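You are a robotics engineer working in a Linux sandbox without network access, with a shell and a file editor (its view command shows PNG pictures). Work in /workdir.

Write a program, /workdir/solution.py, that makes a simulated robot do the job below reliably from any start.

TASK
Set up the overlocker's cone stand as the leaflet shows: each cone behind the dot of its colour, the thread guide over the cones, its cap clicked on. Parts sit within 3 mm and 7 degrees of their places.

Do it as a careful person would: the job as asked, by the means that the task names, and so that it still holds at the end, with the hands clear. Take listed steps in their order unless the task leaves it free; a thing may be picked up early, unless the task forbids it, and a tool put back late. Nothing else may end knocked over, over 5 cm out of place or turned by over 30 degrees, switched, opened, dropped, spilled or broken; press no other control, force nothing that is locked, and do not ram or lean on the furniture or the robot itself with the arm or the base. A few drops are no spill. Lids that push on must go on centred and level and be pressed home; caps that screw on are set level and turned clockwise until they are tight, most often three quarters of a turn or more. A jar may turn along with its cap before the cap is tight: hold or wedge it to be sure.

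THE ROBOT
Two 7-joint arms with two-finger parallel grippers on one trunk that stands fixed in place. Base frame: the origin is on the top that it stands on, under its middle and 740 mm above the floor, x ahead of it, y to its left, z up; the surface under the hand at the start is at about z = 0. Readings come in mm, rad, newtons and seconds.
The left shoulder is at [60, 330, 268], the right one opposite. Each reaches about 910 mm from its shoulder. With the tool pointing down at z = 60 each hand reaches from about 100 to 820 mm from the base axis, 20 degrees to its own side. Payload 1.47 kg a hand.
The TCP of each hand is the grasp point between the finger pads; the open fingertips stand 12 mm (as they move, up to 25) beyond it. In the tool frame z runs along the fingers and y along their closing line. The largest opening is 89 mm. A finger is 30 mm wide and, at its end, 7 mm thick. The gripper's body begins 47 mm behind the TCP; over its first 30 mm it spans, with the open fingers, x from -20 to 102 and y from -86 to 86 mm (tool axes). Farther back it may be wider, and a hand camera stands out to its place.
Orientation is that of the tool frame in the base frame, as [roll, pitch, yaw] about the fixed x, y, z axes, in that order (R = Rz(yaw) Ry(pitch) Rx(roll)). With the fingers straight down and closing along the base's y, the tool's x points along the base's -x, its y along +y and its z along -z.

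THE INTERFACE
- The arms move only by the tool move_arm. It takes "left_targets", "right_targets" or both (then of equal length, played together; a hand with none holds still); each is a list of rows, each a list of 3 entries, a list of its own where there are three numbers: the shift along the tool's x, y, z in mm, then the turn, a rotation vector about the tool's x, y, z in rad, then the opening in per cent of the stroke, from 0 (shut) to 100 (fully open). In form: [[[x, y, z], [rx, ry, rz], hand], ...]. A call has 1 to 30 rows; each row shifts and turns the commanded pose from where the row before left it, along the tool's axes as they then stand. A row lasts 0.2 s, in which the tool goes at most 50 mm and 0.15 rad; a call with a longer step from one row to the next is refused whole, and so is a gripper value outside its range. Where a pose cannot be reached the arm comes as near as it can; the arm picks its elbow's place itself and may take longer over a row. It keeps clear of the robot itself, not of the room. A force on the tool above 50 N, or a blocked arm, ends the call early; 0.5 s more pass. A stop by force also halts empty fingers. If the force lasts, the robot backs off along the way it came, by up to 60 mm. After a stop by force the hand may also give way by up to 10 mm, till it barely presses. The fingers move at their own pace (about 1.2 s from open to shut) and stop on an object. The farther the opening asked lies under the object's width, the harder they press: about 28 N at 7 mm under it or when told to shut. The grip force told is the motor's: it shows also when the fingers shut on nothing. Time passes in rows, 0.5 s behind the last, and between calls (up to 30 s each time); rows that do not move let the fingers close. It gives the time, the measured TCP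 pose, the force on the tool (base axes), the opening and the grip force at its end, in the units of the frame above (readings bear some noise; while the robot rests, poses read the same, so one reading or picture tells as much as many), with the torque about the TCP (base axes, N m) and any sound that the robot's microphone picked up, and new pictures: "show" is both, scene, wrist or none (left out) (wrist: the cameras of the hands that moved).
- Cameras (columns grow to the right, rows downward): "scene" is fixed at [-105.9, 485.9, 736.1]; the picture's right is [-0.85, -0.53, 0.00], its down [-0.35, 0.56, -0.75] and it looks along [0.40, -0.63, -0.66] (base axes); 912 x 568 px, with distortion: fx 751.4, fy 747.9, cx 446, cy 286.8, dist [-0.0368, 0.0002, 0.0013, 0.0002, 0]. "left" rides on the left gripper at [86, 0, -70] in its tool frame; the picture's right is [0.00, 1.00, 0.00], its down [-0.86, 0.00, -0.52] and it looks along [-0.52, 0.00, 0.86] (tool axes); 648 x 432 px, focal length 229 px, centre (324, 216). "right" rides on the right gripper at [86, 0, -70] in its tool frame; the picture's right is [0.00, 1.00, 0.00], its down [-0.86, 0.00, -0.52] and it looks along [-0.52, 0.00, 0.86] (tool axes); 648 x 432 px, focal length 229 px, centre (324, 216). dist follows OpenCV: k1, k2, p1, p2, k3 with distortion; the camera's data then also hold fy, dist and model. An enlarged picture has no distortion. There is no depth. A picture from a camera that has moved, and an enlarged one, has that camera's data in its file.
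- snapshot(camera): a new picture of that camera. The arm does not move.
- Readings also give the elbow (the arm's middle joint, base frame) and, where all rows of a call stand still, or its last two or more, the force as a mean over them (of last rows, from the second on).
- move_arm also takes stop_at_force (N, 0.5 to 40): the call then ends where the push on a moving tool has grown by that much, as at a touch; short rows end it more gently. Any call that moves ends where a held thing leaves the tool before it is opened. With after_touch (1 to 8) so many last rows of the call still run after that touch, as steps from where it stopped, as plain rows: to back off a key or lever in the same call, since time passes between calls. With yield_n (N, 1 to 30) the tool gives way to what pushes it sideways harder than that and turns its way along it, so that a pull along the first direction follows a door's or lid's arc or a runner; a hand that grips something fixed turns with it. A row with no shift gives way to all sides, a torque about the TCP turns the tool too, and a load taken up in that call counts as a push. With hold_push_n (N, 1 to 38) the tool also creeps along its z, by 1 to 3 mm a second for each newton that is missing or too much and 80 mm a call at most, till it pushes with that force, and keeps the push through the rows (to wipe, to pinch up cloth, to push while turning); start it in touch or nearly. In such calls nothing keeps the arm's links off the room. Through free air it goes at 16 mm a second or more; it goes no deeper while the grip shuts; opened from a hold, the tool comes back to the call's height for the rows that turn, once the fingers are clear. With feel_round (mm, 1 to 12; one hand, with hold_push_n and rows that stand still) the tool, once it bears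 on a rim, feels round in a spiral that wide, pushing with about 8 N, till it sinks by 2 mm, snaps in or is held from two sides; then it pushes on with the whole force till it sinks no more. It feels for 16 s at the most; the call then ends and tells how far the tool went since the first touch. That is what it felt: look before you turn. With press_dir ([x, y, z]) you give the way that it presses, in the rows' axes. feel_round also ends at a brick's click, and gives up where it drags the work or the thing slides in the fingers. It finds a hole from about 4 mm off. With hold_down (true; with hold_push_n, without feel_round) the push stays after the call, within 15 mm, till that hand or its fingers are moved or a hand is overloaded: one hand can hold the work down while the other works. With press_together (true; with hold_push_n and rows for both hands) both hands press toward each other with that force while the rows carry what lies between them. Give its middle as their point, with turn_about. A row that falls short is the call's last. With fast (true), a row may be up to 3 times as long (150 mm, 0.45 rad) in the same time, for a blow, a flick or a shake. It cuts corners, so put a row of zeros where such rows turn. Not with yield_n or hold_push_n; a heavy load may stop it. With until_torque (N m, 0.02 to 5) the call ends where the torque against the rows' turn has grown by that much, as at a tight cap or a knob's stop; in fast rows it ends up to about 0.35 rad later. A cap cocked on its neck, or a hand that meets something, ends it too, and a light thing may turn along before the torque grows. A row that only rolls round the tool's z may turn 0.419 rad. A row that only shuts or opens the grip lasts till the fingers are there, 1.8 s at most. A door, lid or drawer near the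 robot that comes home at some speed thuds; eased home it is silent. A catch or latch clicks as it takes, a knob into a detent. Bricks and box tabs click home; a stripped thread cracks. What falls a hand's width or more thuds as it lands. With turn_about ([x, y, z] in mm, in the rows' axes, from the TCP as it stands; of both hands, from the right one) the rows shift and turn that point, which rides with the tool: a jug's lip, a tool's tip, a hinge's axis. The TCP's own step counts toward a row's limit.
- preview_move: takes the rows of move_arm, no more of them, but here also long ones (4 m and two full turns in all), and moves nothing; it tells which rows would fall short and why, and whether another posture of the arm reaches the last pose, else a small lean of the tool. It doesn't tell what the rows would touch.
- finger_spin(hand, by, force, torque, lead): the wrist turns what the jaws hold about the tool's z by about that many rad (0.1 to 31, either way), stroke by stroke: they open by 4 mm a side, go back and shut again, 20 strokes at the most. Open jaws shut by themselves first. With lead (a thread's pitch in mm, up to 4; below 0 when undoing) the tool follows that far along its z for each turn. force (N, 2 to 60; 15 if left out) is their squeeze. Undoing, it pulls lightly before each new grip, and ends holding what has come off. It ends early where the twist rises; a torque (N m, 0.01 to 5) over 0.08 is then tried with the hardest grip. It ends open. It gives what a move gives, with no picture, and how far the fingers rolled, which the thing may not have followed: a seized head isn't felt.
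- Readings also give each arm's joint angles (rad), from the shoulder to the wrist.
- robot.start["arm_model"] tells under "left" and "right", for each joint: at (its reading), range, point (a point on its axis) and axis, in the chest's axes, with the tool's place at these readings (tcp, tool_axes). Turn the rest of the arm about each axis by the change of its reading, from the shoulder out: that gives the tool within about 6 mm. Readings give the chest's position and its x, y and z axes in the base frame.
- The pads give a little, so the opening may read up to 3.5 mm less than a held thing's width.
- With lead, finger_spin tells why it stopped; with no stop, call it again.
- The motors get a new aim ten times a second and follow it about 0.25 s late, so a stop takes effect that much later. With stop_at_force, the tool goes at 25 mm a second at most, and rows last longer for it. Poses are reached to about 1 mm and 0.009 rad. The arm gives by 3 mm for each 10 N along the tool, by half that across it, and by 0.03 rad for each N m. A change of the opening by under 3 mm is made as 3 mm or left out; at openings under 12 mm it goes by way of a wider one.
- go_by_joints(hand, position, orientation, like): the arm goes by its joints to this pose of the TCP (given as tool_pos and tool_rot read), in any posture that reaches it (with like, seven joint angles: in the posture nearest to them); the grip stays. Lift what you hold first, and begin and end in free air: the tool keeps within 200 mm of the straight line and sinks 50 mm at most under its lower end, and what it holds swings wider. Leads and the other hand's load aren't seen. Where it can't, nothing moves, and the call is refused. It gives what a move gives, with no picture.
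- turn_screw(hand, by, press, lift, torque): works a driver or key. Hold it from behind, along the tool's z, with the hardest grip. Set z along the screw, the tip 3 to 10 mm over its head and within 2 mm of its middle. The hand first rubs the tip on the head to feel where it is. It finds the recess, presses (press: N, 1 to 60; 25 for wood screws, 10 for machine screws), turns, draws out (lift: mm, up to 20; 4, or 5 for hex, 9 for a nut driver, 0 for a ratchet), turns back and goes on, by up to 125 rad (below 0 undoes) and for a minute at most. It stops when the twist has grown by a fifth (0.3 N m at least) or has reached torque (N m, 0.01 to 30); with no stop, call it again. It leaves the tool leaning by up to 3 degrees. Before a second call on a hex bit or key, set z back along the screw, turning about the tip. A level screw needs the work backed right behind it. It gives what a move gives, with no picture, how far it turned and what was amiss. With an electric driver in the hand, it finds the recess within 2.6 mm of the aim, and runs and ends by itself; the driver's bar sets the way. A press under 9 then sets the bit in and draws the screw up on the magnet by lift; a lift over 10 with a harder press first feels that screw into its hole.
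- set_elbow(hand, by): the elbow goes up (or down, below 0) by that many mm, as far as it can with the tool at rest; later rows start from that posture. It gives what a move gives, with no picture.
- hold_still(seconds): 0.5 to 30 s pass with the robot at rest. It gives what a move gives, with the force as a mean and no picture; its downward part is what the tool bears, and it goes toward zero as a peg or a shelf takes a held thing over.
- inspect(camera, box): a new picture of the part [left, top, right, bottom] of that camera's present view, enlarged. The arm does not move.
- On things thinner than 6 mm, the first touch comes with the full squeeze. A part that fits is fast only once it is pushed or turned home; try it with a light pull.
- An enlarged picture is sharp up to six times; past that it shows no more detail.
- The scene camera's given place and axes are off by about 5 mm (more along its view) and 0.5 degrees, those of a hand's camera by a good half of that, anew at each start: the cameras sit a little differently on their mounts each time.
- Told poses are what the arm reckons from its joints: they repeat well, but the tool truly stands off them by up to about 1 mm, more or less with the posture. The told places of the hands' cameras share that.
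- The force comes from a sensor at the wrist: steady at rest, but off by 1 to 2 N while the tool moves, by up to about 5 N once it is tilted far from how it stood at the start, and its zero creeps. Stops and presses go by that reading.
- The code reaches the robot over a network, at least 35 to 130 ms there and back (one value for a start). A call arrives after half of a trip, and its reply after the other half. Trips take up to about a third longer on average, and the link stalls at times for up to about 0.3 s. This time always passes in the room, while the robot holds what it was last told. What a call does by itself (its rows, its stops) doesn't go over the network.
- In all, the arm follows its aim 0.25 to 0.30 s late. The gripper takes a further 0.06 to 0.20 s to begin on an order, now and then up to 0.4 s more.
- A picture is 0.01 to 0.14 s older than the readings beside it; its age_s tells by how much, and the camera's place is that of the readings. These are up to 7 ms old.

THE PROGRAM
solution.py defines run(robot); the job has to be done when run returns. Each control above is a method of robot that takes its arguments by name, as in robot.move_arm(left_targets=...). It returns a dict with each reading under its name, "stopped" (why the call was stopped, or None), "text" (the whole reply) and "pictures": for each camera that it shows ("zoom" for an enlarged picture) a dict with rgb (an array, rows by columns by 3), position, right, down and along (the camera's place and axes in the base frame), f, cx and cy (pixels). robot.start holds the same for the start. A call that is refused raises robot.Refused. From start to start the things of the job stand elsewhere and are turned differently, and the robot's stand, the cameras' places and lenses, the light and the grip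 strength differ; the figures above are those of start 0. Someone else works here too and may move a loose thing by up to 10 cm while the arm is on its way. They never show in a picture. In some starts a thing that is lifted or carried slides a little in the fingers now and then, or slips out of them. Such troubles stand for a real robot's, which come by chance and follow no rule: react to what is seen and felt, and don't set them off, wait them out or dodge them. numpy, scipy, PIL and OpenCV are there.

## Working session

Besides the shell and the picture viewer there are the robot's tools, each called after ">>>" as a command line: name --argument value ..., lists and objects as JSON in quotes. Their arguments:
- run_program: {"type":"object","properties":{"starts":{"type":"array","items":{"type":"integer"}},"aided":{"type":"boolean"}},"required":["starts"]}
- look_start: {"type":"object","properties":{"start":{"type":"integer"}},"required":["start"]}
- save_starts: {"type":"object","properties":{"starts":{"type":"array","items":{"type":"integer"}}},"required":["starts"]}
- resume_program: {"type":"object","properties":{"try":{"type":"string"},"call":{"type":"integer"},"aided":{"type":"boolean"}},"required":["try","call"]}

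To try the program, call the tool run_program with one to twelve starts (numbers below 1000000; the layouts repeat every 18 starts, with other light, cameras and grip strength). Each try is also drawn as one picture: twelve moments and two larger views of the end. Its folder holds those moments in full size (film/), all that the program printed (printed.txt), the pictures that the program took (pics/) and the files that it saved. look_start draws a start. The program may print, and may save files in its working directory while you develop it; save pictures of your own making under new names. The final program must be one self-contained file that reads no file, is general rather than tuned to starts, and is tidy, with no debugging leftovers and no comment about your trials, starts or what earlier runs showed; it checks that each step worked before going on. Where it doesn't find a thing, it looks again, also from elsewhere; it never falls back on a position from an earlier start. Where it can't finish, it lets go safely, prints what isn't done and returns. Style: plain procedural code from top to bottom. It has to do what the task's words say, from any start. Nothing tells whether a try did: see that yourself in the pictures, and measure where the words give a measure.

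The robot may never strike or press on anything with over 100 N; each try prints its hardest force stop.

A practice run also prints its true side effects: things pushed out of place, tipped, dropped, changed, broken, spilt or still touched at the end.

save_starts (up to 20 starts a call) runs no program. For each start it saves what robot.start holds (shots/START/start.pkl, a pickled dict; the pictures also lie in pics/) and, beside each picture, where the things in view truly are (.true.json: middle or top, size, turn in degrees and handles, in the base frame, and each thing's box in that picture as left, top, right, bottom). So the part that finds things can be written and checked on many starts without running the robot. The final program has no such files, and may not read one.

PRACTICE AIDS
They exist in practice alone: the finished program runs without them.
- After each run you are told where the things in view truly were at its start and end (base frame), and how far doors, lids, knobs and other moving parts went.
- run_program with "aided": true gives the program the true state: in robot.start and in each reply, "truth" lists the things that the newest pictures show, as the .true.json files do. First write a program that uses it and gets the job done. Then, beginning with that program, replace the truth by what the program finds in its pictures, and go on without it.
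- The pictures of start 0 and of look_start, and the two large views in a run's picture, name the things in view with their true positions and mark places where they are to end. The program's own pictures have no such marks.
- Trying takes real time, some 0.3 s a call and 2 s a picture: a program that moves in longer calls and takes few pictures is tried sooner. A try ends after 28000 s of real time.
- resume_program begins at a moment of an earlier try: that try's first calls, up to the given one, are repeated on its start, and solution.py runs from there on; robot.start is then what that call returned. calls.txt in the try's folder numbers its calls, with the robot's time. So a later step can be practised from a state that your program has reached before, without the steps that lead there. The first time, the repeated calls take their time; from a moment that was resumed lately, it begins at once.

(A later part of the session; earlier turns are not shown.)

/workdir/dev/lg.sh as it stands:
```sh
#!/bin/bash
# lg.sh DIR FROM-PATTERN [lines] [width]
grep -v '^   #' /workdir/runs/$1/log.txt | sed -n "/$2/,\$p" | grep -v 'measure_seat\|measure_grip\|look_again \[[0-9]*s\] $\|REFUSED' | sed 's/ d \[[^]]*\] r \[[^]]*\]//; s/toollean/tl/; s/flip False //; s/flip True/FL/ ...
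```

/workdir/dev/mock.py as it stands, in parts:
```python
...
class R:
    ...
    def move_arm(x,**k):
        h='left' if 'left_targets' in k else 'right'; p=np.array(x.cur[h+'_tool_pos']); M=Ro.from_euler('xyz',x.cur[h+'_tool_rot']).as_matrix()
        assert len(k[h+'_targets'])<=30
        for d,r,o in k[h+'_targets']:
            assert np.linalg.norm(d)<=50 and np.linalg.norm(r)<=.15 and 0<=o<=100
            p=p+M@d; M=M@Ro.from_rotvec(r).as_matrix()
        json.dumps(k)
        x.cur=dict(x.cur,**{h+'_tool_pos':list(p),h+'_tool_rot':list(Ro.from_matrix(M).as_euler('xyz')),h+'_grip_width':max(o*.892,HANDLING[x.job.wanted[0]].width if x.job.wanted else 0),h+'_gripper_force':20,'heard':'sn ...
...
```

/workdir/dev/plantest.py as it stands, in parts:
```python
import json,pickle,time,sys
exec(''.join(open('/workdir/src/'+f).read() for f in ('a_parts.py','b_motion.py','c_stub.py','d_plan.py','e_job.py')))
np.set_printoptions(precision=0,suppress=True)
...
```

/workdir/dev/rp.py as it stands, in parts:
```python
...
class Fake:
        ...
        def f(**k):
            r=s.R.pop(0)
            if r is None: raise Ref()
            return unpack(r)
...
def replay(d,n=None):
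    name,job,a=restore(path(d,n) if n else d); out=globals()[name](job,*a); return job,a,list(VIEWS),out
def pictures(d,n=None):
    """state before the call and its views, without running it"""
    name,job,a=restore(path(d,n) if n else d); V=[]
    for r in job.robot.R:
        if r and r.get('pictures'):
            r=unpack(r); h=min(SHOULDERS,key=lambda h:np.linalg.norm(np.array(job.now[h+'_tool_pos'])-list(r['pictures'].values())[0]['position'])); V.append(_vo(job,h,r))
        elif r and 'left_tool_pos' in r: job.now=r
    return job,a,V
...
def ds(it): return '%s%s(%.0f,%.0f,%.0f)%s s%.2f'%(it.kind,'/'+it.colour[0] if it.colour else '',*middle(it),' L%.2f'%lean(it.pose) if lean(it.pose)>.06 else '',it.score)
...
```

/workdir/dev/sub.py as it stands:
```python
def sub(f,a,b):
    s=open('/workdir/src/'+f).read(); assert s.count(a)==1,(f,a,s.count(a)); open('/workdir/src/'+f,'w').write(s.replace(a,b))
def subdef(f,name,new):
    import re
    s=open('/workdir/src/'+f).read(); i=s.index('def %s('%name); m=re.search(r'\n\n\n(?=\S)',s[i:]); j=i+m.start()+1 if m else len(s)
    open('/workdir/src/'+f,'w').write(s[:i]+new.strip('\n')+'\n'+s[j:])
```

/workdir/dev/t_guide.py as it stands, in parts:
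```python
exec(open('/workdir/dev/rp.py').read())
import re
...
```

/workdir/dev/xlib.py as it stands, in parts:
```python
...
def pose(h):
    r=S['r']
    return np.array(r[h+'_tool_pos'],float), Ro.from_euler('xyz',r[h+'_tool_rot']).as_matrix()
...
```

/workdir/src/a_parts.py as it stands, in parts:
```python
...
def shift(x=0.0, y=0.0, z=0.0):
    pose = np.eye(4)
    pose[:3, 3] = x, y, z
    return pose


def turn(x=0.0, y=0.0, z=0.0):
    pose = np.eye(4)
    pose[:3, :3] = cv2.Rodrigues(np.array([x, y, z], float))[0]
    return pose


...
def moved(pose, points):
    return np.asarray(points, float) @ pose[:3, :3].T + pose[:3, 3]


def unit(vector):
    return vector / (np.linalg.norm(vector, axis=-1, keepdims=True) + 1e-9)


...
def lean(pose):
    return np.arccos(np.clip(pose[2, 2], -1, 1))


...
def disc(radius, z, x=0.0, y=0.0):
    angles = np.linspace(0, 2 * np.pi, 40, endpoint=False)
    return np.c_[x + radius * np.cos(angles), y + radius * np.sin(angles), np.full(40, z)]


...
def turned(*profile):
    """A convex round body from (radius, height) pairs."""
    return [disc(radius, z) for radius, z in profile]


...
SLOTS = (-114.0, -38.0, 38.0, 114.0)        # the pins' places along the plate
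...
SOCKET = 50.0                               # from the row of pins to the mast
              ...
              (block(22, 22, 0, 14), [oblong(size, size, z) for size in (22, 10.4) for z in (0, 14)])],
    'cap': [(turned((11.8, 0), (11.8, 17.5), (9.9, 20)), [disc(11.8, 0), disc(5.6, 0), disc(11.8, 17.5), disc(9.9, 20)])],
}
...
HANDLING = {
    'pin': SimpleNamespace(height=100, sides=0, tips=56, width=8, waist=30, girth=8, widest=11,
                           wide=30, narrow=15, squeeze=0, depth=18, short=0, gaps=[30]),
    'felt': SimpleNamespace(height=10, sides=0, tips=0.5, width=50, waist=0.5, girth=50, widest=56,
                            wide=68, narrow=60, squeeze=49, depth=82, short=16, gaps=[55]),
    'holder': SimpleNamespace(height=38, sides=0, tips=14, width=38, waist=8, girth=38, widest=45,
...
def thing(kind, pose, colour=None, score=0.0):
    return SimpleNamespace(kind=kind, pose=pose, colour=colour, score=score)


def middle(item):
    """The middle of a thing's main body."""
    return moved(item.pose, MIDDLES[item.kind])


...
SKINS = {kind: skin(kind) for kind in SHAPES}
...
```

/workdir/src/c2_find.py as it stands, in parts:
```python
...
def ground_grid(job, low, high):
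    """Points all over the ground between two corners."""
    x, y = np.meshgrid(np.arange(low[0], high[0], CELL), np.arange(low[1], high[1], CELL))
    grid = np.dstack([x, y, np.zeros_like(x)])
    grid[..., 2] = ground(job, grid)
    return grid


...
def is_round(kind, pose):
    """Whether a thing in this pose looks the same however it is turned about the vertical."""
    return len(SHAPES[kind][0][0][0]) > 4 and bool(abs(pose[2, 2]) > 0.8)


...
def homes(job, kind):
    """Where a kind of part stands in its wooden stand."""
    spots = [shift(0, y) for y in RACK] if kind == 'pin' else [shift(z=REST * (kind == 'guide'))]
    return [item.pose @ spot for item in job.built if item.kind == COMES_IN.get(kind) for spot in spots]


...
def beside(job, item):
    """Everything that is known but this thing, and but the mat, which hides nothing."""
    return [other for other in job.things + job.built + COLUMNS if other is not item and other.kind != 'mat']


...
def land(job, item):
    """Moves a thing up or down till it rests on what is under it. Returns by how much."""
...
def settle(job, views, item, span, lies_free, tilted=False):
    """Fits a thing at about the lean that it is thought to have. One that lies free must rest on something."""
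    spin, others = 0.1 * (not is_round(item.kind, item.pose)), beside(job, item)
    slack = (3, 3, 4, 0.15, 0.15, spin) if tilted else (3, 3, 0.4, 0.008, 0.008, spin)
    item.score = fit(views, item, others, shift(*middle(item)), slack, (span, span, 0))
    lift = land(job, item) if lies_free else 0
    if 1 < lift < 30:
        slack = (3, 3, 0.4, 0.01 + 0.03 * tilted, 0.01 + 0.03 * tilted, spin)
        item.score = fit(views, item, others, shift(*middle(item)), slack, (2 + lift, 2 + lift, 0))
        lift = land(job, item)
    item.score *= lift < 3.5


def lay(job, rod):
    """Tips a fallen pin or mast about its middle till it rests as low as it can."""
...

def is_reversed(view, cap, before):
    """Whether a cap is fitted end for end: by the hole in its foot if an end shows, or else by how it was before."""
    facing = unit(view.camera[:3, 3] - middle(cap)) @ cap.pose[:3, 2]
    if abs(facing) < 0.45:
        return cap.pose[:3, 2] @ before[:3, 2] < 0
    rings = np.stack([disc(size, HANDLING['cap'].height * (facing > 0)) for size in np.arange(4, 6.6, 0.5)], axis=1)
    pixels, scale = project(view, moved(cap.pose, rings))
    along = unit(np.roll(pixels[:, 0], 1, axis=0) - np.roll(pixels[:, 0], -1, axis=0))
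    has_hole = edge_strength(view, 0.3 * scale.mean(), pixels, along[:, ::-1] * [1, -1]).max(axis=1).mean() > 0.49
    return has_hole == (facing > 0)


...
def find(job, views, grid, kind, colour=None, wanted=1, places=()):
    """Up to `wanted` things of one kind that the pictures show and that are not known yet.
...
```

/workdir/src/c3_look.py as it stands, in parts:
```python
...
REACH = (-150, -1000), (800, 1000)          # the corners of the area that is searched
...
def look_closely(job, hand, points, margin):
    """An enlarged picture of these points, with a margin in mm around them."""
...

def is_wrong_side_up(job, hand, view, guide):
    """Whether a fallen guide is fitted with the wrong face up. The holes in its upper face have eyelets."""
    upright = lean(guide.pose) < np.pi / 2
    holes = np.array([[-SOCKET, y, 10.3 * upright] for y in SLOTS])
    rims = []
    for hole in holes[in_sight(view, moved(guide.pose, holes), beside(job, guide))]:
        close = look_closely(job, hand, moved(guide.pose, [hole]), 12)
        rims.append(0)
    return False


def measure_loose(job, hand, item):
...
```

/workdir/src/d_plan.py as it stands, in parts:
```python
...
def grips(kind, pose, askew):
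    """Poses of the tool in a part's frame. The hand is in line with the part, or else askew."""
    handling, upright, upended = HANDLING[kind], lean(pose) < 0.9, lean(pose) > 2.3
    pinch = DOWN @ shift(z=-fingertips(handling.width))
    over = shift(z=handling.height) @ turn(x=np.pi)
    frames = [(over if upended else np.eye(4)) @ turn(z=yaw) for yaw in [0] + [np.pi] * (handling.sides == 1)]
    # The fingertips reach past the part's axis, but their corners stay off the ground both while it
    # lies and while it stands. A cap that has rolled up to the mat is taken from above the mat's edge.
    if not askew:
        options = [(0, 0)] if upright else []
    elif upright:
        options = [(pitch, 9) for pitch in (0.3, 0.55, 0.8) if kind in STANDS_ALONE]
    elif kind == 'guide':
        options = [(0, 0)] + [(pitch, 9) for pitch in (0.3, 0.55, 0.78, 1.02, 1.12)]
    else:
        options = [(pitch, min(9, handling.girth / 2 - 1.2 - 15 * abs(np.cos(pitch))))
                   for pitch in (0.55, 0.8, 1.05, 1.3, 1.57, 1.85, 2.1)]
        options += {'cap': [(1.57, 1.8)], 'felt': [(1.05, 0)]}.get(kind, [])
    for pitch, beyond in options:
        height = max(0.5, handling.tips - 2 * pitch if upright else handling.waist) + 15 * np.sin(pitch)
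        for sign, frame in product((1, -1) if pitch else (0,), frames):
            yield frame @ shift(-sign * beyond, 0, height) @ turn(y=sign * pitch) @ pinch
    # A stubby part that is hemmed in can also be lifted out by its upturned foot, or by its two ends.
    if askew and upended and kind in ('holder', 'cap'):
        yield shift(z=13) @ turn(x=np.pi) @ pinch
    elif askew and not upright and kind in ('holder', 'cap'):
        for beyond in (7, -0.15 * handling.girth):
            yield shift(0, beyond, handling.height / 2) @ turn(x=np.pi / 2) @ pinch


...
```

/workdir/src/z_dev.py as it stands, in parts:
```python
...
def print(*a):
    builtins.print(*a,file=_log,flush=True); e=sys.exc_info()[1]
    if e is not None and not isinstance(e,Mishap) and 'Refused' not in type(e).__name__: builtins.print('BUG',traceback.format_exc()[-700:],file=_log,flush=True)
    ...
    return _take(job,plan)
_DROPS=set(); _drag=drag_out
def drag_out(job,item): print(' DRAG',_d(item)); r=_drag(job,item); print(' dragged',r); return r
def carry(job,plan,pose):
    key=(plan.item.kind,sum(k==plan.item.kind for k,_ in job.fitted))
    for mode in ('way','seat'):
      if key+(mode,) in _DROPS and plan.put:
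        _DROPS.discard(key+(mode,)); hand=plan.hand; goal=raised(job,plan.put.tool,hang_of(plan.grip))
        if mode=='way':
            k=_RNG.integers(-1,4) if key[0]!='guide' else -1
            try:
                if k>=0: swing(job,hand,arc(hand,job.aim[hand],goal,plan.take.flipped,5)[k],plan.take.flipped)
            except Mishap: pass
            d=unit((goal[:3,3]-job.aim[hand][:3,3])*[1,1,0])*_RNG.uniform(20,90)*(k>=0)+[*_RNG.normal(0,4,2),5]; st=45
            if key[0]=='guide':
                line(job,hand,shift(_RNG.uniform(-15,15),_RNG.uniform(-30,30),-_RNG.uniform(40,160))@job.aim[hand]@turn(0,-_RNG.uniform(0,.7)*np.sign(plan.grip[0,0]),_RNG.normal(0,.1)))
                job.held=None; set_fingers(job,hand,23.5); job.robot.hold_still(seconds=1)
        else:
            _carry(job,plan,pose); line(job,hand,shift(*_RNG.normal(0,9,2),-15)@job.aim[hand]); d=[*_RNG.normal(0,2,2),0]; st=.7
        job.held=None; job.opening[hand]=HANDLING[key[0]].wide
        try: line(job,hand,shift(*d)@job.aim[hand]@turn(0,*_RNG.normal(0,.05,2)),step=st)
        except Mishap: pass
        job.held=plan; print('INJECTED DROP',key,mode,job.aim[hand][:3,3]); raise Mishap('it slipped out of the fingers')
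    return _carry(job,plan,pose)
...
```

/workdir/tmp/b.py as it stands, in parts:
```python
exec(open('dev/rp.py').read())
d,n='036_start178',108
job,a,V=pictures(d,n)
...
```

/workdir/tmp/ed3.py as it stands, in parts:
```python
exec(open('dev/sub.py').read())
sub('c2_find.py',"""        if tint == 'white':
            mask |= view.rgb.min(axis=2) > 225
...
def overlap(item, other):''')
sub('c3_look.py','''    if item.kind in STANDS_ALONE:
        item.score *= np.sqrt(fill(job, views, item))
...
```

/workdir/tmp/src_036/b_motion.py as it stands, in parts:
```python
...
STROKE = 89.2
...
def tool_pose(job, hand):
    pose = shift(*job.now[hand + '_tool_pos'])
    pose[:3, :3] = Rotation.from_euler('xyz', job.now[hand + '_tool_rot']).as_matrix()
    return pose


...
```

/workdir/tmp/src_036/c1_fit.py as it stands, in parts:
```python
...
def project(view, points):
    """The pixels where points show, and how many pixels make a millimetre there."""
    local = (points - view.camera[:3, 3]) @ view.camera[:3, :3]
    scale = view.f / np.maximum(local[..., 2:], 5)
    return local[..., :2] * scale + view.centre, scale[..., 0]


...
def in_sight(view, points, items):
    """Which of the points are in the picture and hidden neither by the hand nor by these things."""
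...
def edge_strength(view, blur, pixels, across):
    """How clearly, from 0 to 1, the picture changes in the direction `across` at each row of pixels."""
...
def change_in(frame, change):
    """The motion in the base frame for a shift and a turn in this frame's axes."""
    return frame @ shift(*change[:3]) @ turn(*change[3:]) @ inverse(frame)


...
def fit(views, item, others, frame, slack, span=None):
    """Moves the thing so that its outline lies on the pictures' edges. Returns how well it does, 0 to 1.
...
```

View /workdir/tmp/m.png

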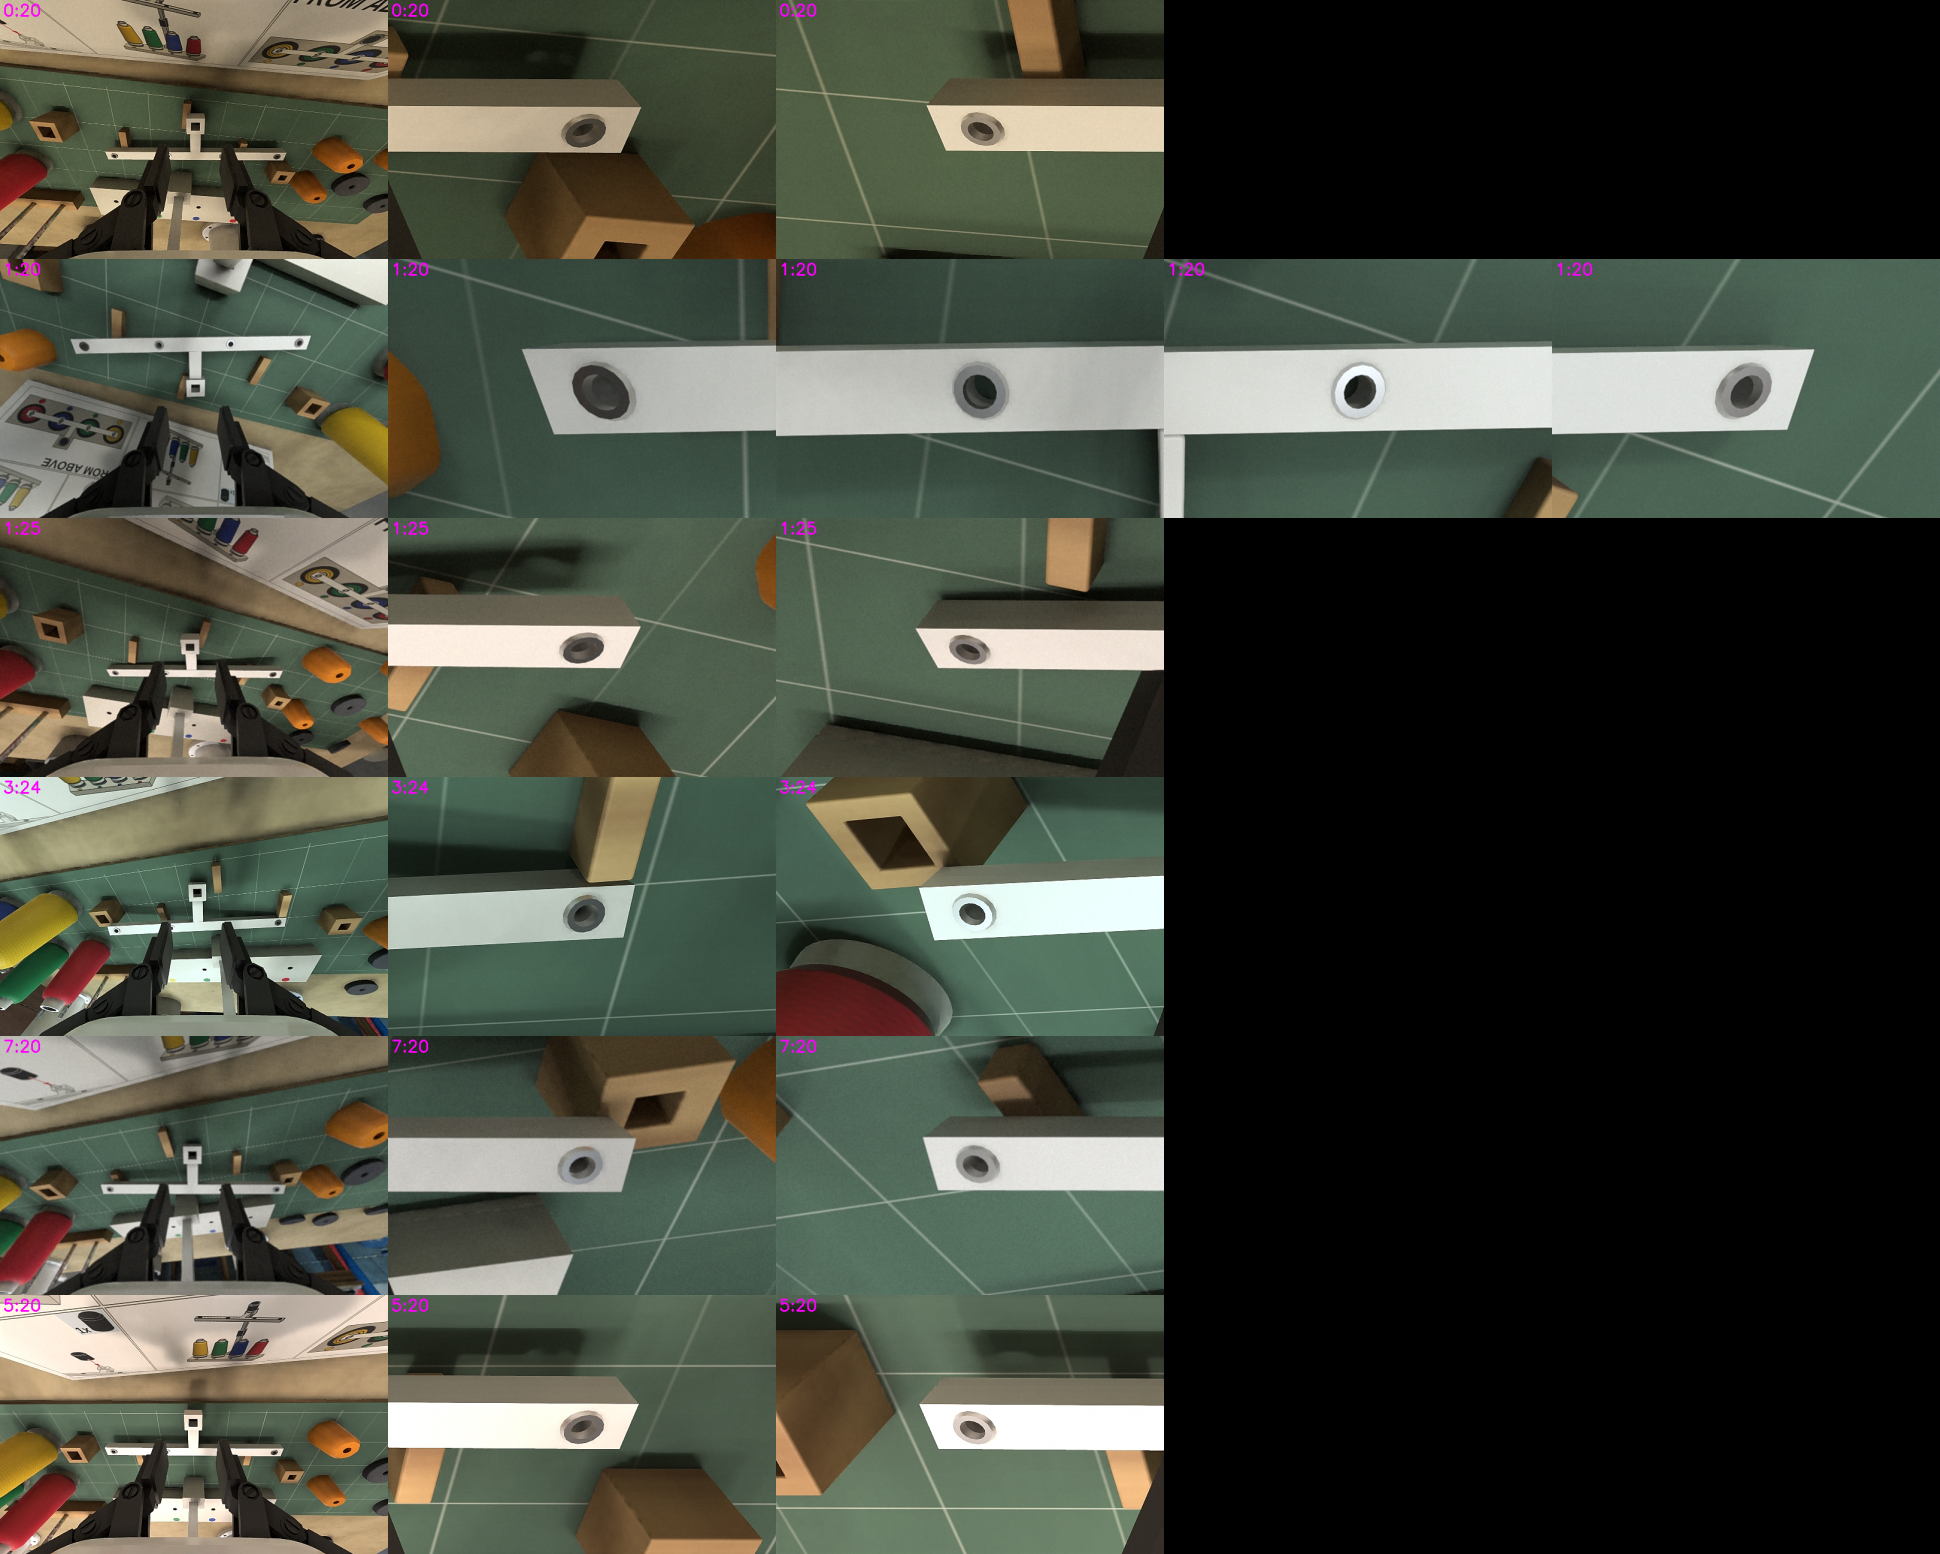

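```bash
cd /workdir; export OMP_NUM_THREADS=1 OPENBLAS_NUM_THREADS=1; cat > tmp/e.py <<'E'
exec(open('dev/sub.py').read())
sub('a_parts.py',"""    'cap': [(turned((11.8, 0)""","""    'eyelet': [(turned((4.6, 0), (4.6, 0.6)), [])],
    'cap': [(turned((11.8, 0)""")
subdef('c3_look.py','is_wrong_side_up','''def is_wrong_side_up(job, hand, view, guide):
    """Whether a fallen guide is fitted with the wrong face up. Only the holes in its upper face have eyelets."""
    upright = lean(guide.pose) < np.pi / 2
    face = guide.pose @ (shift(z=10) if upright else turn(x=np.pi))
    scores = []
    for eyelet in (thing('eyelet', face @ shift(-SOCKET, y)) for y in SLOTS):
        rim = moved(eyelet.pose, disc(6, 0))
        if in_sight(view, rim, beside(job, guide)).all():
            scores.append(fit([look_closely(job, hand, rim, 6)], eyelet, [], eyelet.pose, (1, 1, 0, 0, 0, 0), (3, 3, 0)))
    return bool(scores) and (np.mean(scores) > 0.42) != upright
''')
E
python tmp/e.py; cat > tmp/a.py <<'E'
exec(open('dev/rp.py').read())
def ey(V,it):
    out=[]
    face=it.pose@shift(z=10)
    for y in SLOTS:
        for v in V:
            e=thing('eyelet',face@shift(-50,y)); rim=moved(e.pose,disc(6,0))
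            if v.f>400 and in_sight(v,rim,[]).all(): out.append('%.2f(%.1f)'%(fit([v],e,[],e.pose,(1,1,0,0,0,0),(3,3,0)),project(v,e.pose[:3,3])[1]))
    return out
def iswrong(job,hand,view,guide): return False
is_wrong_side_up=iswrong
for d,n in [('037_start0',20),('037_start1',20),('037_start1',25),('037_start3',24),('037_start7',20),('037_start5',20)]+[('036_start178',n) for n in (110,113,116,120,122,124,126,128,131,133,135,138)]:
    job,a,V=pictures(d,n); job,a,_,out=replay(d,n); print(d,n,ds(a[1]),ey(V,a[1]))
E
python tmp/a.py
```

```text
037_start0 20 guide(334,-217,27) s0.77 ['0.72(7.2)', '0.68(7.2)']
037_start1 20 guide(327,-202,23) L0.13 s0.70 ['0.69(10.0)', '0.67(4.6)', '0.60(9.7)', '0.39(4.4)', '0.41(9.4)', '0.65(9.2)']
037_start1 25 guide(327,-202,22) L0.11 s0.73 ['0.73(7.1)', '0.72(6.8)']
037_start3 24 guide(376,-167,31) L0.29 s0.76 ['0.73(7.0)', '0.47(7.2)']
037_start7 20 guide(372,-220,34) L0.33 s0.65 ['0.53(7.4)', '0.62(7.3)']
037_start5 20 guide(408,-201,26) s0.77 ['0.67(7.1)', '0.59(7.0)']
036_start178 110 guide(417,-24,35) L0.18 s0.00 []
036_start178 113 guide(407,-37,26) L0.21 s0.39 ['0.37(4.7)', '0.36(4.7)']
036_start178 116 guide(409,-34,25) s0.65 []
036_start178 120 guide(411,-36,14) s0.33 ['0.22(4.2)', '0.22(4.3)']
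036_start178 122 guide(409,-37,21) L0.07 s0.49 []
036_start178 124 guide(410,-36,14) s0.36 ['0.22(4.2)', '0.25(4.3)']
036_start178 126 guide(395,37,25) s0.58 []
036_start178 128 guide(410,-38,24) L0.09 s0.00 []
036_start178 131 guide(410,-36,14) s0.31 ['0.24(4.2)', '0.27(4.3)']
036_start178 133 guide(409,-37,23) L0.08 s0.48 []
036_start178 135 guide(412,-38,26) L0.10 s0.00 []
036_start178 138 guide(350,-41,19) L0.08 s0.40 []
```

```bash
cd /workdir; export OMP_NUM_THREADS=1 OPENBLAS_NUM_THREADS=1; cat > tmp/e.py <<'E'
exec(open('dev/sub.py').read())
sub('a_parts.py',"""    'eyelet': [(turned((4.6, 0), (4.6, 0.6)), [])],
""","")
subdef('c3_look.py','is_wrong_side_up','''def is_wrong_side_up(job, hand, view, guide):
    """Whether a fallen guide is fitted with the wrong face up. Only the holes in its upper face have eyelets."""
    upright = lean(guide.pose) < np.pi / 2
    offsets = np.array(list(product(np.arange(-3, 3.1, 0.3), np.arange(-3, 3.1, 0.3), [0])))
    scores = []
    for y in SLOTS:
        rims = moved(guide.pose, disc(4.6, 10 * upright, -SOCKET, y)[:, None] + offsets)
        if in_sight(view, rims[:, len(offsets) // 2], beside(job, guide)).all():
            scores.append(np.median(rim_strength(look_closely(job, hand, rims[:, 0], 10), rims), axis=0).max())
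    return bool(scores) and (np.mean(scores) > 0.3) != upright
''')
subdef('c2_find.py','is_reversed','''def rim_strength(view, rims):
    """How clearly a picture has an edge at each point of these like circles, one to a column."""
    pixels, scale = project(view, rims)
    along = unit(np.roll(pixels[:, 0], 1, axis=0) - np.roll(pixels[:, 0], -1, axis=0))
    return edge_strength(view, 0.3 * scale.mean(), pixels, along[:, ::-1] * [1, -1])


def is_reversed(view, cap, before):
    """Whether a cap is fitted end for end: by the hole in its foot if an end shows, or else by how it was before."""
    facing = unit(view.camera[:3, 3] - middle(cap)) @ cap.pose[:3, 2]
    if abs(facing) < 0.45:
        return cap.pose[:3, 2] @ before[:3, 2] < 0
    rims = np.stack([disc(size, HANDLING['cap'].height * (facing > 0)) for size in np.arange(4, 6.6, 0.5)], axis=1)
    has_hole = rim_strength(view, moved(cap.pose, rims)).max(axis=1).mean() > 0.49
    return has_hole == (facing > 0)
''')
E
python tmp/e.py; cat > tmp/a.py <<'E'
exec(open('dev/rp.py').read())
offsets = np.array(list(product(np.arange(-3, 3.1, 0.3), np.arange(-3, 3.1, 0.3), [0])))
def ey(V,it):
    out=[]
    for y in SLOTS:
        for v in V:
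            rims=moved(it.pose,disc(4.6,10,-50,y)[:,None]+offsets)
            if v.f>400 and in_sight(v,rims[:,220],[]).all():
                S=rim_strength(v,rims); out.append('%.2f/%.2f'%(np.median(S,axis=0).max(),np.percentile(S,30,axis=0).max()))
    return out
def iswrong(job,hand,view,guide): return False
is_wrong_side_up=iswrong
for d,n in [('037_start0',20),('037_start1',20),('037_start1',25),('037_start3',24),('037_start7',20),('037_start5',20)]+[('036_start178',n) for n in (113,120,124,131)]:
    job,a,V=pictures(d,n); job,a,_,out=replay(d,n); print(d,n,ds(a[1]),ey(V,a[1]))
E
python tmp/a.py
```

```text
037_start0 20 guide(334,-217,27) s0.77 ['0.84/0.80', '0.73/0.67']
037_start1 20 guide(327,-202,23) L0.13 s0.70 ['0.85/0.83', '0.68/0.62', '0.72/0.66', '0.51/0.43', '0.57/0.48', '0.72/0.69']
037_start1 25 guide(327,-202,22) L0.11 s0.73 ['0.86/0.82', '0.77/0.72']
037_start3 24 guide(376,-167,31) L0.29 s0.76 ['0.84/0.81', '0.72/0.60']
037_start7 20 guide(372,-220,34) L0.33 s0.65 ['0.64/0.55', '0.68/0.60']
037_start5 20 guide(408,-201,26) s0.77 ['0.83/0.82', '0.71/0.61']
036_start178 113 guide(407,-37,26) L0.21 s0.39 ['0.17/0.07', '0.16/0.08']
036_start178 120 guide(411,-36,14) s0.33 ['0.05/0.03', '0.07/0.05']
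036_start178 124 guide(410,-36,14) s0.36 ['0.05/0.03', '0.07/0.04']
036_start178 131 guide(410,-36,14) s0.31 ['0.08/0.04', '0.12/0.07']
```

```bash
cd /workdir; export OMP_NUM_THREADS=1 OPENBLAS_NUM_THREADS=1; cat > dev/t_gf.py <<'E'
exec(open('/workdir/dev/rp.py').read())
C=[('036_start178',n) for n in (108,114,117,118,153,154)]+[('036_start173',116)]+[('037_start%d'%s,n) for s,ns in {0:[18],1:[18,21,22],2:[18,19,20,26,27],3:[18,19,25,26],4:[18,19,25,26],5:[18],7:[18,21,27,28]}.items() for n in ns]
def one(c):
    d,n=c; t=time.time(); job,a,V=pictures(d,n)
    job.things=[t for t in job.things if t.kind!='guide']; job.refuted=[]
    f=find(job,V,ground_grid(job,*REACH),'guide',None,1,homes(job,'guide')+[job.seat])
    return '%s %d %s %.0fs'%(d,n,' '.join('%s hub %s'%(ds(i),i.pose[:3,3].round()) for i in f),time.time()-t)
if __name__=='__main__':
    from multiprocessing import Pool
    with Pool(4) as p:
        for r in p.map(one,C,1): print(r)
E
nproc; python dev/t_gf.py > tmp/before.txt; cat > tmp/e.py <<'E'
exec(open('dev/sub.py').read())
subdef('c2_find.py','lay','''def lay(job, item):
    """Tips a fallen pin, mast or guide about its middle till it rests as low as it can."""
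    axes = item.pose[:3, :2].T * [[0.4], [1]] if item.kind == 'guide' else [unit(np.cross(item.pose[:3, 2], [0, 0, 1]))]
    for step, axis in product((0.09, 0.02), axes):
        trials = [thing(item.kind, change_in(shift(*middle(item)), (0, 0, 0, *axis * step * count)) @ item.pose)
                  for count in range(-4, 5)]
        for trial in trials:
            land(job, trial)
        item.pose = min(trials, key=lambda trial: moved(trial.pose, SKINS[item.kind])[:, 2].mean()).pose
''')
sub('c2_find.py',"""    spin, others = 0.1 * (not is_round(item.kind, item.pose)), beside(job, item)
""","""    spin, others = 0.1 * (not is_round(item.kind, item.pose)), beside(job, item)
    if item.kind == 'guide' and lies_free and not tilted:
        lay(job, item)
""")
sub('d_plan.py',"""    # A stubby part that is hemmed in can also be lifted out by its upturned foot, or by its two ends.
    if askew and upended""","""    # What is hemmed in can also be lifted out: the guide by its bar, a stubby part by its upturned foot or its two ends.
    if askew and kind == 'guide':
        for y, yaw in product((-95, -35, 35, 95), (np.pi / 2, -np.pi / 2)):
            yield frames[0] @ shift(-SOCKET, y, 1.5 + 4 * upended) @ turn(z=yaw) @ pinch
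    elif askew and upended""")
E
python tmp/e.py; python dev/t_gf.py > tmp/after.txt; paste -d'|' <(cut -c5-90 tmp/before.txt) <(cut -d' ' -f3- tmp/after.txt) | column -t -s'|'
```

```text
1bash: column: command not found
```

```bash
cd /workdir; paste -d'|' <(cut -c10-90 tmp/before.txt) <(cut -d' ' -f3- tmp/after.txt) | sed 's/guide//g; s/  */ /g'
```

```text
178 108 (407,-37,27) L0.11 s0.51 hub [357. -45. 24.] 46s|(407,-37,27) L0.11 s0.51 hub [357. -45. 24.] 54s
178 114 (408,-37,14) s0.37 hub [358. -45. 9.] 39s|(408,-37,22) L0.14 s0.57 hub [359. -44. 11.] 38s
178 117 (407,-38,23) L0.16 s0.57 hub [359. -45. 11.] 51s|(407,-38,23) L0.16 s0.57 hub [359. -45. 11.] 51s
178 118 (410,-37,14) s0.44 hub [360. -44. 9.] 35s|(408,-36,23) L0.14 s0.68 hub [359. -43. 11.] 25s
178 153 (407,-37,23) L0.16 s0.55 hub [359. -44. 11.] 42s|(407,-37,23) L0.15 s0.56 hub [359. -44. 11.] 38s
178 154 (409,-39,15) s0.52 hub [360. -46. 10.] 41s|(407,-38,21) L0.12 s0.60 hub [359. -45. 11.] 46s
173 116 (486,99,9) L0.51 s0.69 hub [440. 97. 29.] 39s|(486,99,9) L0.51 s0.69 hub [440. 97. 29.] 44s
0 18 (334,-216,28) s0.70 hub [ 384. -211. 23.] 32s|(334,-217,23) L0.10 s0.52 hub [ 383. -212. 23.] 27s
1 18 (328,-203,26) s0.60 hub [ 376. -189. 21.] 28s|(328,-203,26) s0.60 hub [ 376. -189. 21.] 28s
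1 21 (327,-202,26) s0.59 hub [ 375. -188. 21.] 32s|(327,-203,22) L0.11 s0.57 hub [ 375. -188. 21.] 30s
1 22 (327,-201,26) s0.55 hub [ 375. -187. 20.] 35s|(327,-201,22) L0.07 s0.58 hub [ 375. -187. 19.] 40s
2 18 (407,-79,28) L0.24 s0.70 hub [454. -76. 12.] 19s|(407,-79,28) L0.24 s0.70 hub [454. -76. 12.] 24s
2 19 (405,-78,31) L0.28 s0.60 hub [452. -76. 12.] 38s|(405,-78,31) L0.28 s0.60 hub [452. -76. 12.] 40s
2 20 (407,-78,14) s0.47 hub [457. -75. 9.] 38s|(407,-78,14) s0.47 hub [457. -75. 9.] 45s
2 26 (406,-79,26) L0.19 s0.70 hub [454. -76. 11.] 22s|(406,-79,26) L0.19 s0.70 hub [454. -76. 11.] 30s
2 27 (405,-79,17) s0.35 hub [455. -76. 9.] 49s|(405,-79,17) s0.35 hub [455. -76. 9.] 57s
3 18 (287,-175,39) L0.27 s0.35 hub [ 238. -175. 47.] 41s|(287,-175,39) L0.27 s0.35 hub [ 238. -175. 47.] 45s
3 19 (286,-171,38) s0.35 hub [ 236. -171. 33.] 37s|(375,-161,35) L0.18 s0.47 hub [ 423. -168. 22.] 34s
3 25 (287,-180,37) s0.30 hub [ 237. -180. 32.] 33s|(377,-167,36) L0.17 s0.67 hub [ 426. -172. 23.] 37s
3 26 (375,-167,31) L0.30 s0.65 hub [ 422. -171. 13.] 45s|(375,-167,31) L0.30 s0.65 hub [ 422. -171. 13.] 51s
4 18 (413,-223,28) L0.28 s0.60 hub [ 460. -220. 11.] 43s|(413,-223,28) L0.28 s0.60 hub [ 460. -220. 11.] 47s
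4 19 (412,-224,17) L0.06 s0.41 hub [ 462. -221. 9.] 44s|(412,-224,17) L0.06 s0.41 hub [ 462. -221. 9.] 49s
4 25 (411,-223,21) L0.13 s0.52 hub [ 459. -221. 10.] 24s|(411,-223,21) L0.13 s0.52 hub [ 459. -221. 10.] 37s
4 26 (413,-223,29) L0.30 s0.61 hub [ 459. -221. 10.] 30s|(413,-223,29) L0.30 s0.61 hub [ 459. -221. 10.] 34s
5 18 (392,-201,26) s0.33 hub [ 442. -202. 20.] 32s|(392,-201,26) s0.33 hub [ 442. -202. 20.] 35s
7 18 (371,-220,34) L0.22 s0.49 hub [ 418. -228. 18.] 42s|(371,-220,34) L0.22 s0.49 hub [ 418. -228. 18.] 45s
7 21 (372,-222,33) L0.10 s0.42 hub [ 421. -230. 25.] 38s|(372,-222,33) L0.10 s0.42 hub [ 421. -230. 25.] 42s
7 27 32s|(369,-218,21) L0.12 s0.35 hub [ 418. -227. 11.] 25s
7 28 (369,-219,26) L0.16 s0.40 hub [ 416. -227. 13.] 30s|(369,-219,26) L0.16 s0.40 hub [ 416. -227. 13.] 30s
```

```bash
cd /workdir; for d in runs/036_*; do echo "$d $(awk '/^== /{k=$2} /\[9, 2\]/{c[k]++} END{for(x in c) printf "%s:%d ",x,c[x]}' $d/log.txt)"; done; dev/lg.sh 036_start181 '== felt 3' 48 140;  dev/lg.sh 036_start181 '== cap' 20 140
```

```text
runs/036_start172 guide:1 
runs/036_start173 pin:4 
runs/036_start174 
runs/036_start175 guide:1 pin:4 
runs/036_start177 pin:1 
runs/036_start178 pin:5 
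runs/036_start179 pin:1 
runs/036_start181 
== felt 3 real 472 cpu 87
 take felt(316,-515,14) s0.59 right cost 16 put tl 0.01 pitch -0.00 
 v023 loose [0s] felt(314,-515,14) s0.61 True
felt 4: it slipped out of the fingers
 v024 look_around [7s] +felt(319,-519,14) s0.47
 take felt(319,-519,14) s0.47 right cost 5 put tl 0.00 pitch -0.00 
 v026 loose [0s] felt(319,-519,14) s0.61 True
 v029 sits [0s] felt(209,-85,36) s0.66 True
== felt 2 real 553 cpu 96
 take felt(14,-532,5) s0.46 right cost 13 FL put tl 0.01 pitch -0.00 
 v031 loose [0s] felt(11,-532,5) s0.59 True
felt 3: it slipped out of the fingers
 v032 look_around [7s] +felt(12,-532,5) s0.54
 take felt(12,-532,5) s0.54 right cost 13 FL put tl 0.01 pitch -0.00 
 v034 loose [0s] felt(11,-531,5) s0.59 True
 v037 sits [0s] felt(208,-161,36) s0.64 True
== felt 1 real 632 cpu 104
 take felt(192,-500,14) s0.57 right cost 10 FL put tl 0.00 pitch -0.00 
 v039 loose [0s] felt(191,-504,14) s0.62 True
 v042 sits [0s] felt(207,-238,36) s0.67 True
== felt 0 real 662 cpu 105
 take felt(173,-638,12) L0.28 s0.53 right cost 19 FL put tl 0.28 pitch -0.00 
 v044 loose [0s] felt(172,-639,12) L0.28 s0.61 True
felt 1: it slipped out of the fingers
 v045 look_around [10s] +felt(171,-640,13) L0.31 s0.45
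 take felt(171,-640,13) L0.31 s0.45 right cost 24 FL put tl 0.31 pitch -0.00 
 v047 loose [0s] felt(171,-640,12) L0.28 s0.60 True
 v050 sits [0s] felt(208,-314,35) s0.68 True
== holder 3 real 754 cpu 117
 take holder(278,-620,28) s0.62 right cost 9 put tl 0.00 pitch -0.00 
 v052 loose [0s] holder(276,-621,28) s0.70 True
holder 4: it slipped out of the fingers
 v053 look_around [1s] +holder(367,-506,28) s0.60
 take holder(367,-506,28) s0.60 right cost 6 put tl 0.01 pitch -0.00 
 v055 loose [0s] holder(368,-507,28) s0.70 True
 v058 sits [0s] holder(208,-84,60) s0.65 True
== holder 2 real 811 cpu 120
 take holder(283,-414,28) s0.60 right cost 14 FL put tl 0.01 pitch -0.00 
 v060 loose [0s] holder(282,-415,28) s0.62 True
 v063 sits [0s] holder(208,-163,60) s0.66 True
== holder 1 real 854 cpu 120
 take holder(414,-512,28) s0.48 right cost 14 FL put tl 0.00 pitch -0.00 
 v065 loose [0s] holder(414,-514,28) s0.67 True
 v068 sits [0s] holder(208,-239,60) s0.71 True
== holder 0 real 896 cpu 121
 take holder(391,-381,28) s0.52 right cost 18 FL put tl 0.00 pitch -0.00 
 v070 loose [0s] holder(390,-383,28) s0.69 True
 v073 sits [0s] holder(209,-314,59) s0.64 True
== cap 0 real 1256 cpu 130
 take cap(388,-657,12) L1.57 s0.40 right cost 93 stop [ 385.1 -591.2 8.8] L0.0 tl 0.52 pitch 1.05 
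 v127 loose [1s] cap(387,-657,12) L1.57 s0.59 True
 take cap(387,-657,12) L1.57 s0.59 right cost 76 stop [ 351.4 -529.1 12.3] L0.3 tl 0.52 pitch -1.05 
 v129 loose [1s] cap(387,-658,13) L1.49 s0.60 True
 take cap(351,-526,22) L0.30 s0.45 right cost 5 put tl 0.30 pitch -0.00 
 v132 loose [2s] cap(351,-539,21) L2.90 s0.57 True
 take cap(351,-539,21) L2.90 s0.57 right cost 147 stop [ 344.3 -500.6 20.6] L1.6 tl 0.33 pitch -2.59 
 v134 loose [2s] cap(353,-539,19) L3.14 s0.61 True
cap 1: the fingers did not close on it as they should
 v135 look_around [21s] -cap(353,-539,19) L3.14 s0.61 +cap(307,-596,19) L3.14 s0.45
 take cap(307,-596,19) L3.14 s0.45 right cost 147 stop [ 310.6 -533.2 20.6] L1.6 tl 0.55 pitch -2.59 
 v137 loose [2s] cap(304,-597,19) L3.14 s0.54 True
 take cap(318,-526,21) L1.57 s0.45 right cost 77 stop [ 317.7 -526.2 8.8] L0.0 tl 0.52 pitch 1.05 
 v140 loose [1s] cap(319,-528,21) L1.56 s0.64 True
 take cap(318,-526,19) s0.45 right cost 3 put tl 0.00 pitch -0.00 
 v143 loose [1s] cap(317,-527,19) s0.65 True
 v144 loose [1s] cap(317,-526,19) s0.62 True
 v147 sits [0s] cap(250,-198,267) s0.67 True
The cone stand is set up.
```

```bash
cd /workdir; python - <<'E'
s=open('src/z_dev.py').read()
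a=s.index("            if key[0]=='guide':\n"); b=s.index("        else:\n            _carry")
s=s[:a]+"""            if key[0]=='guide':
                _GD[0]+=1
                if _GD[0]<2: _DROPS.add(key+(mode,))
                job.held=None; job.opening[hand]=_RNG.uniform(21.3,22.2); v=_RNG.normal(0,3,3)*[1,1,0]+[0,0,1]
                try: job.now=job.robot.move_arm(**{hand+'_targets':[[v.tolist(),[0,0,0],job.opening[hand]/STROKE*100]]*4})
                except Exception as e: print(e)
                job.aim[hand]=tool_pose(job,hand); d=[0,0,5]
"""+s[b:]
s=s.replace("_DROPS=set();","_DROPS=set(); _GD=[0];")
open('src/z_dev.py','w').write(s)
E
./build.sh dev 'LIMIT=1100; INJECT=lambda r:{("guide",0,"way")}'
```

```text
2108 ../solution.py
```

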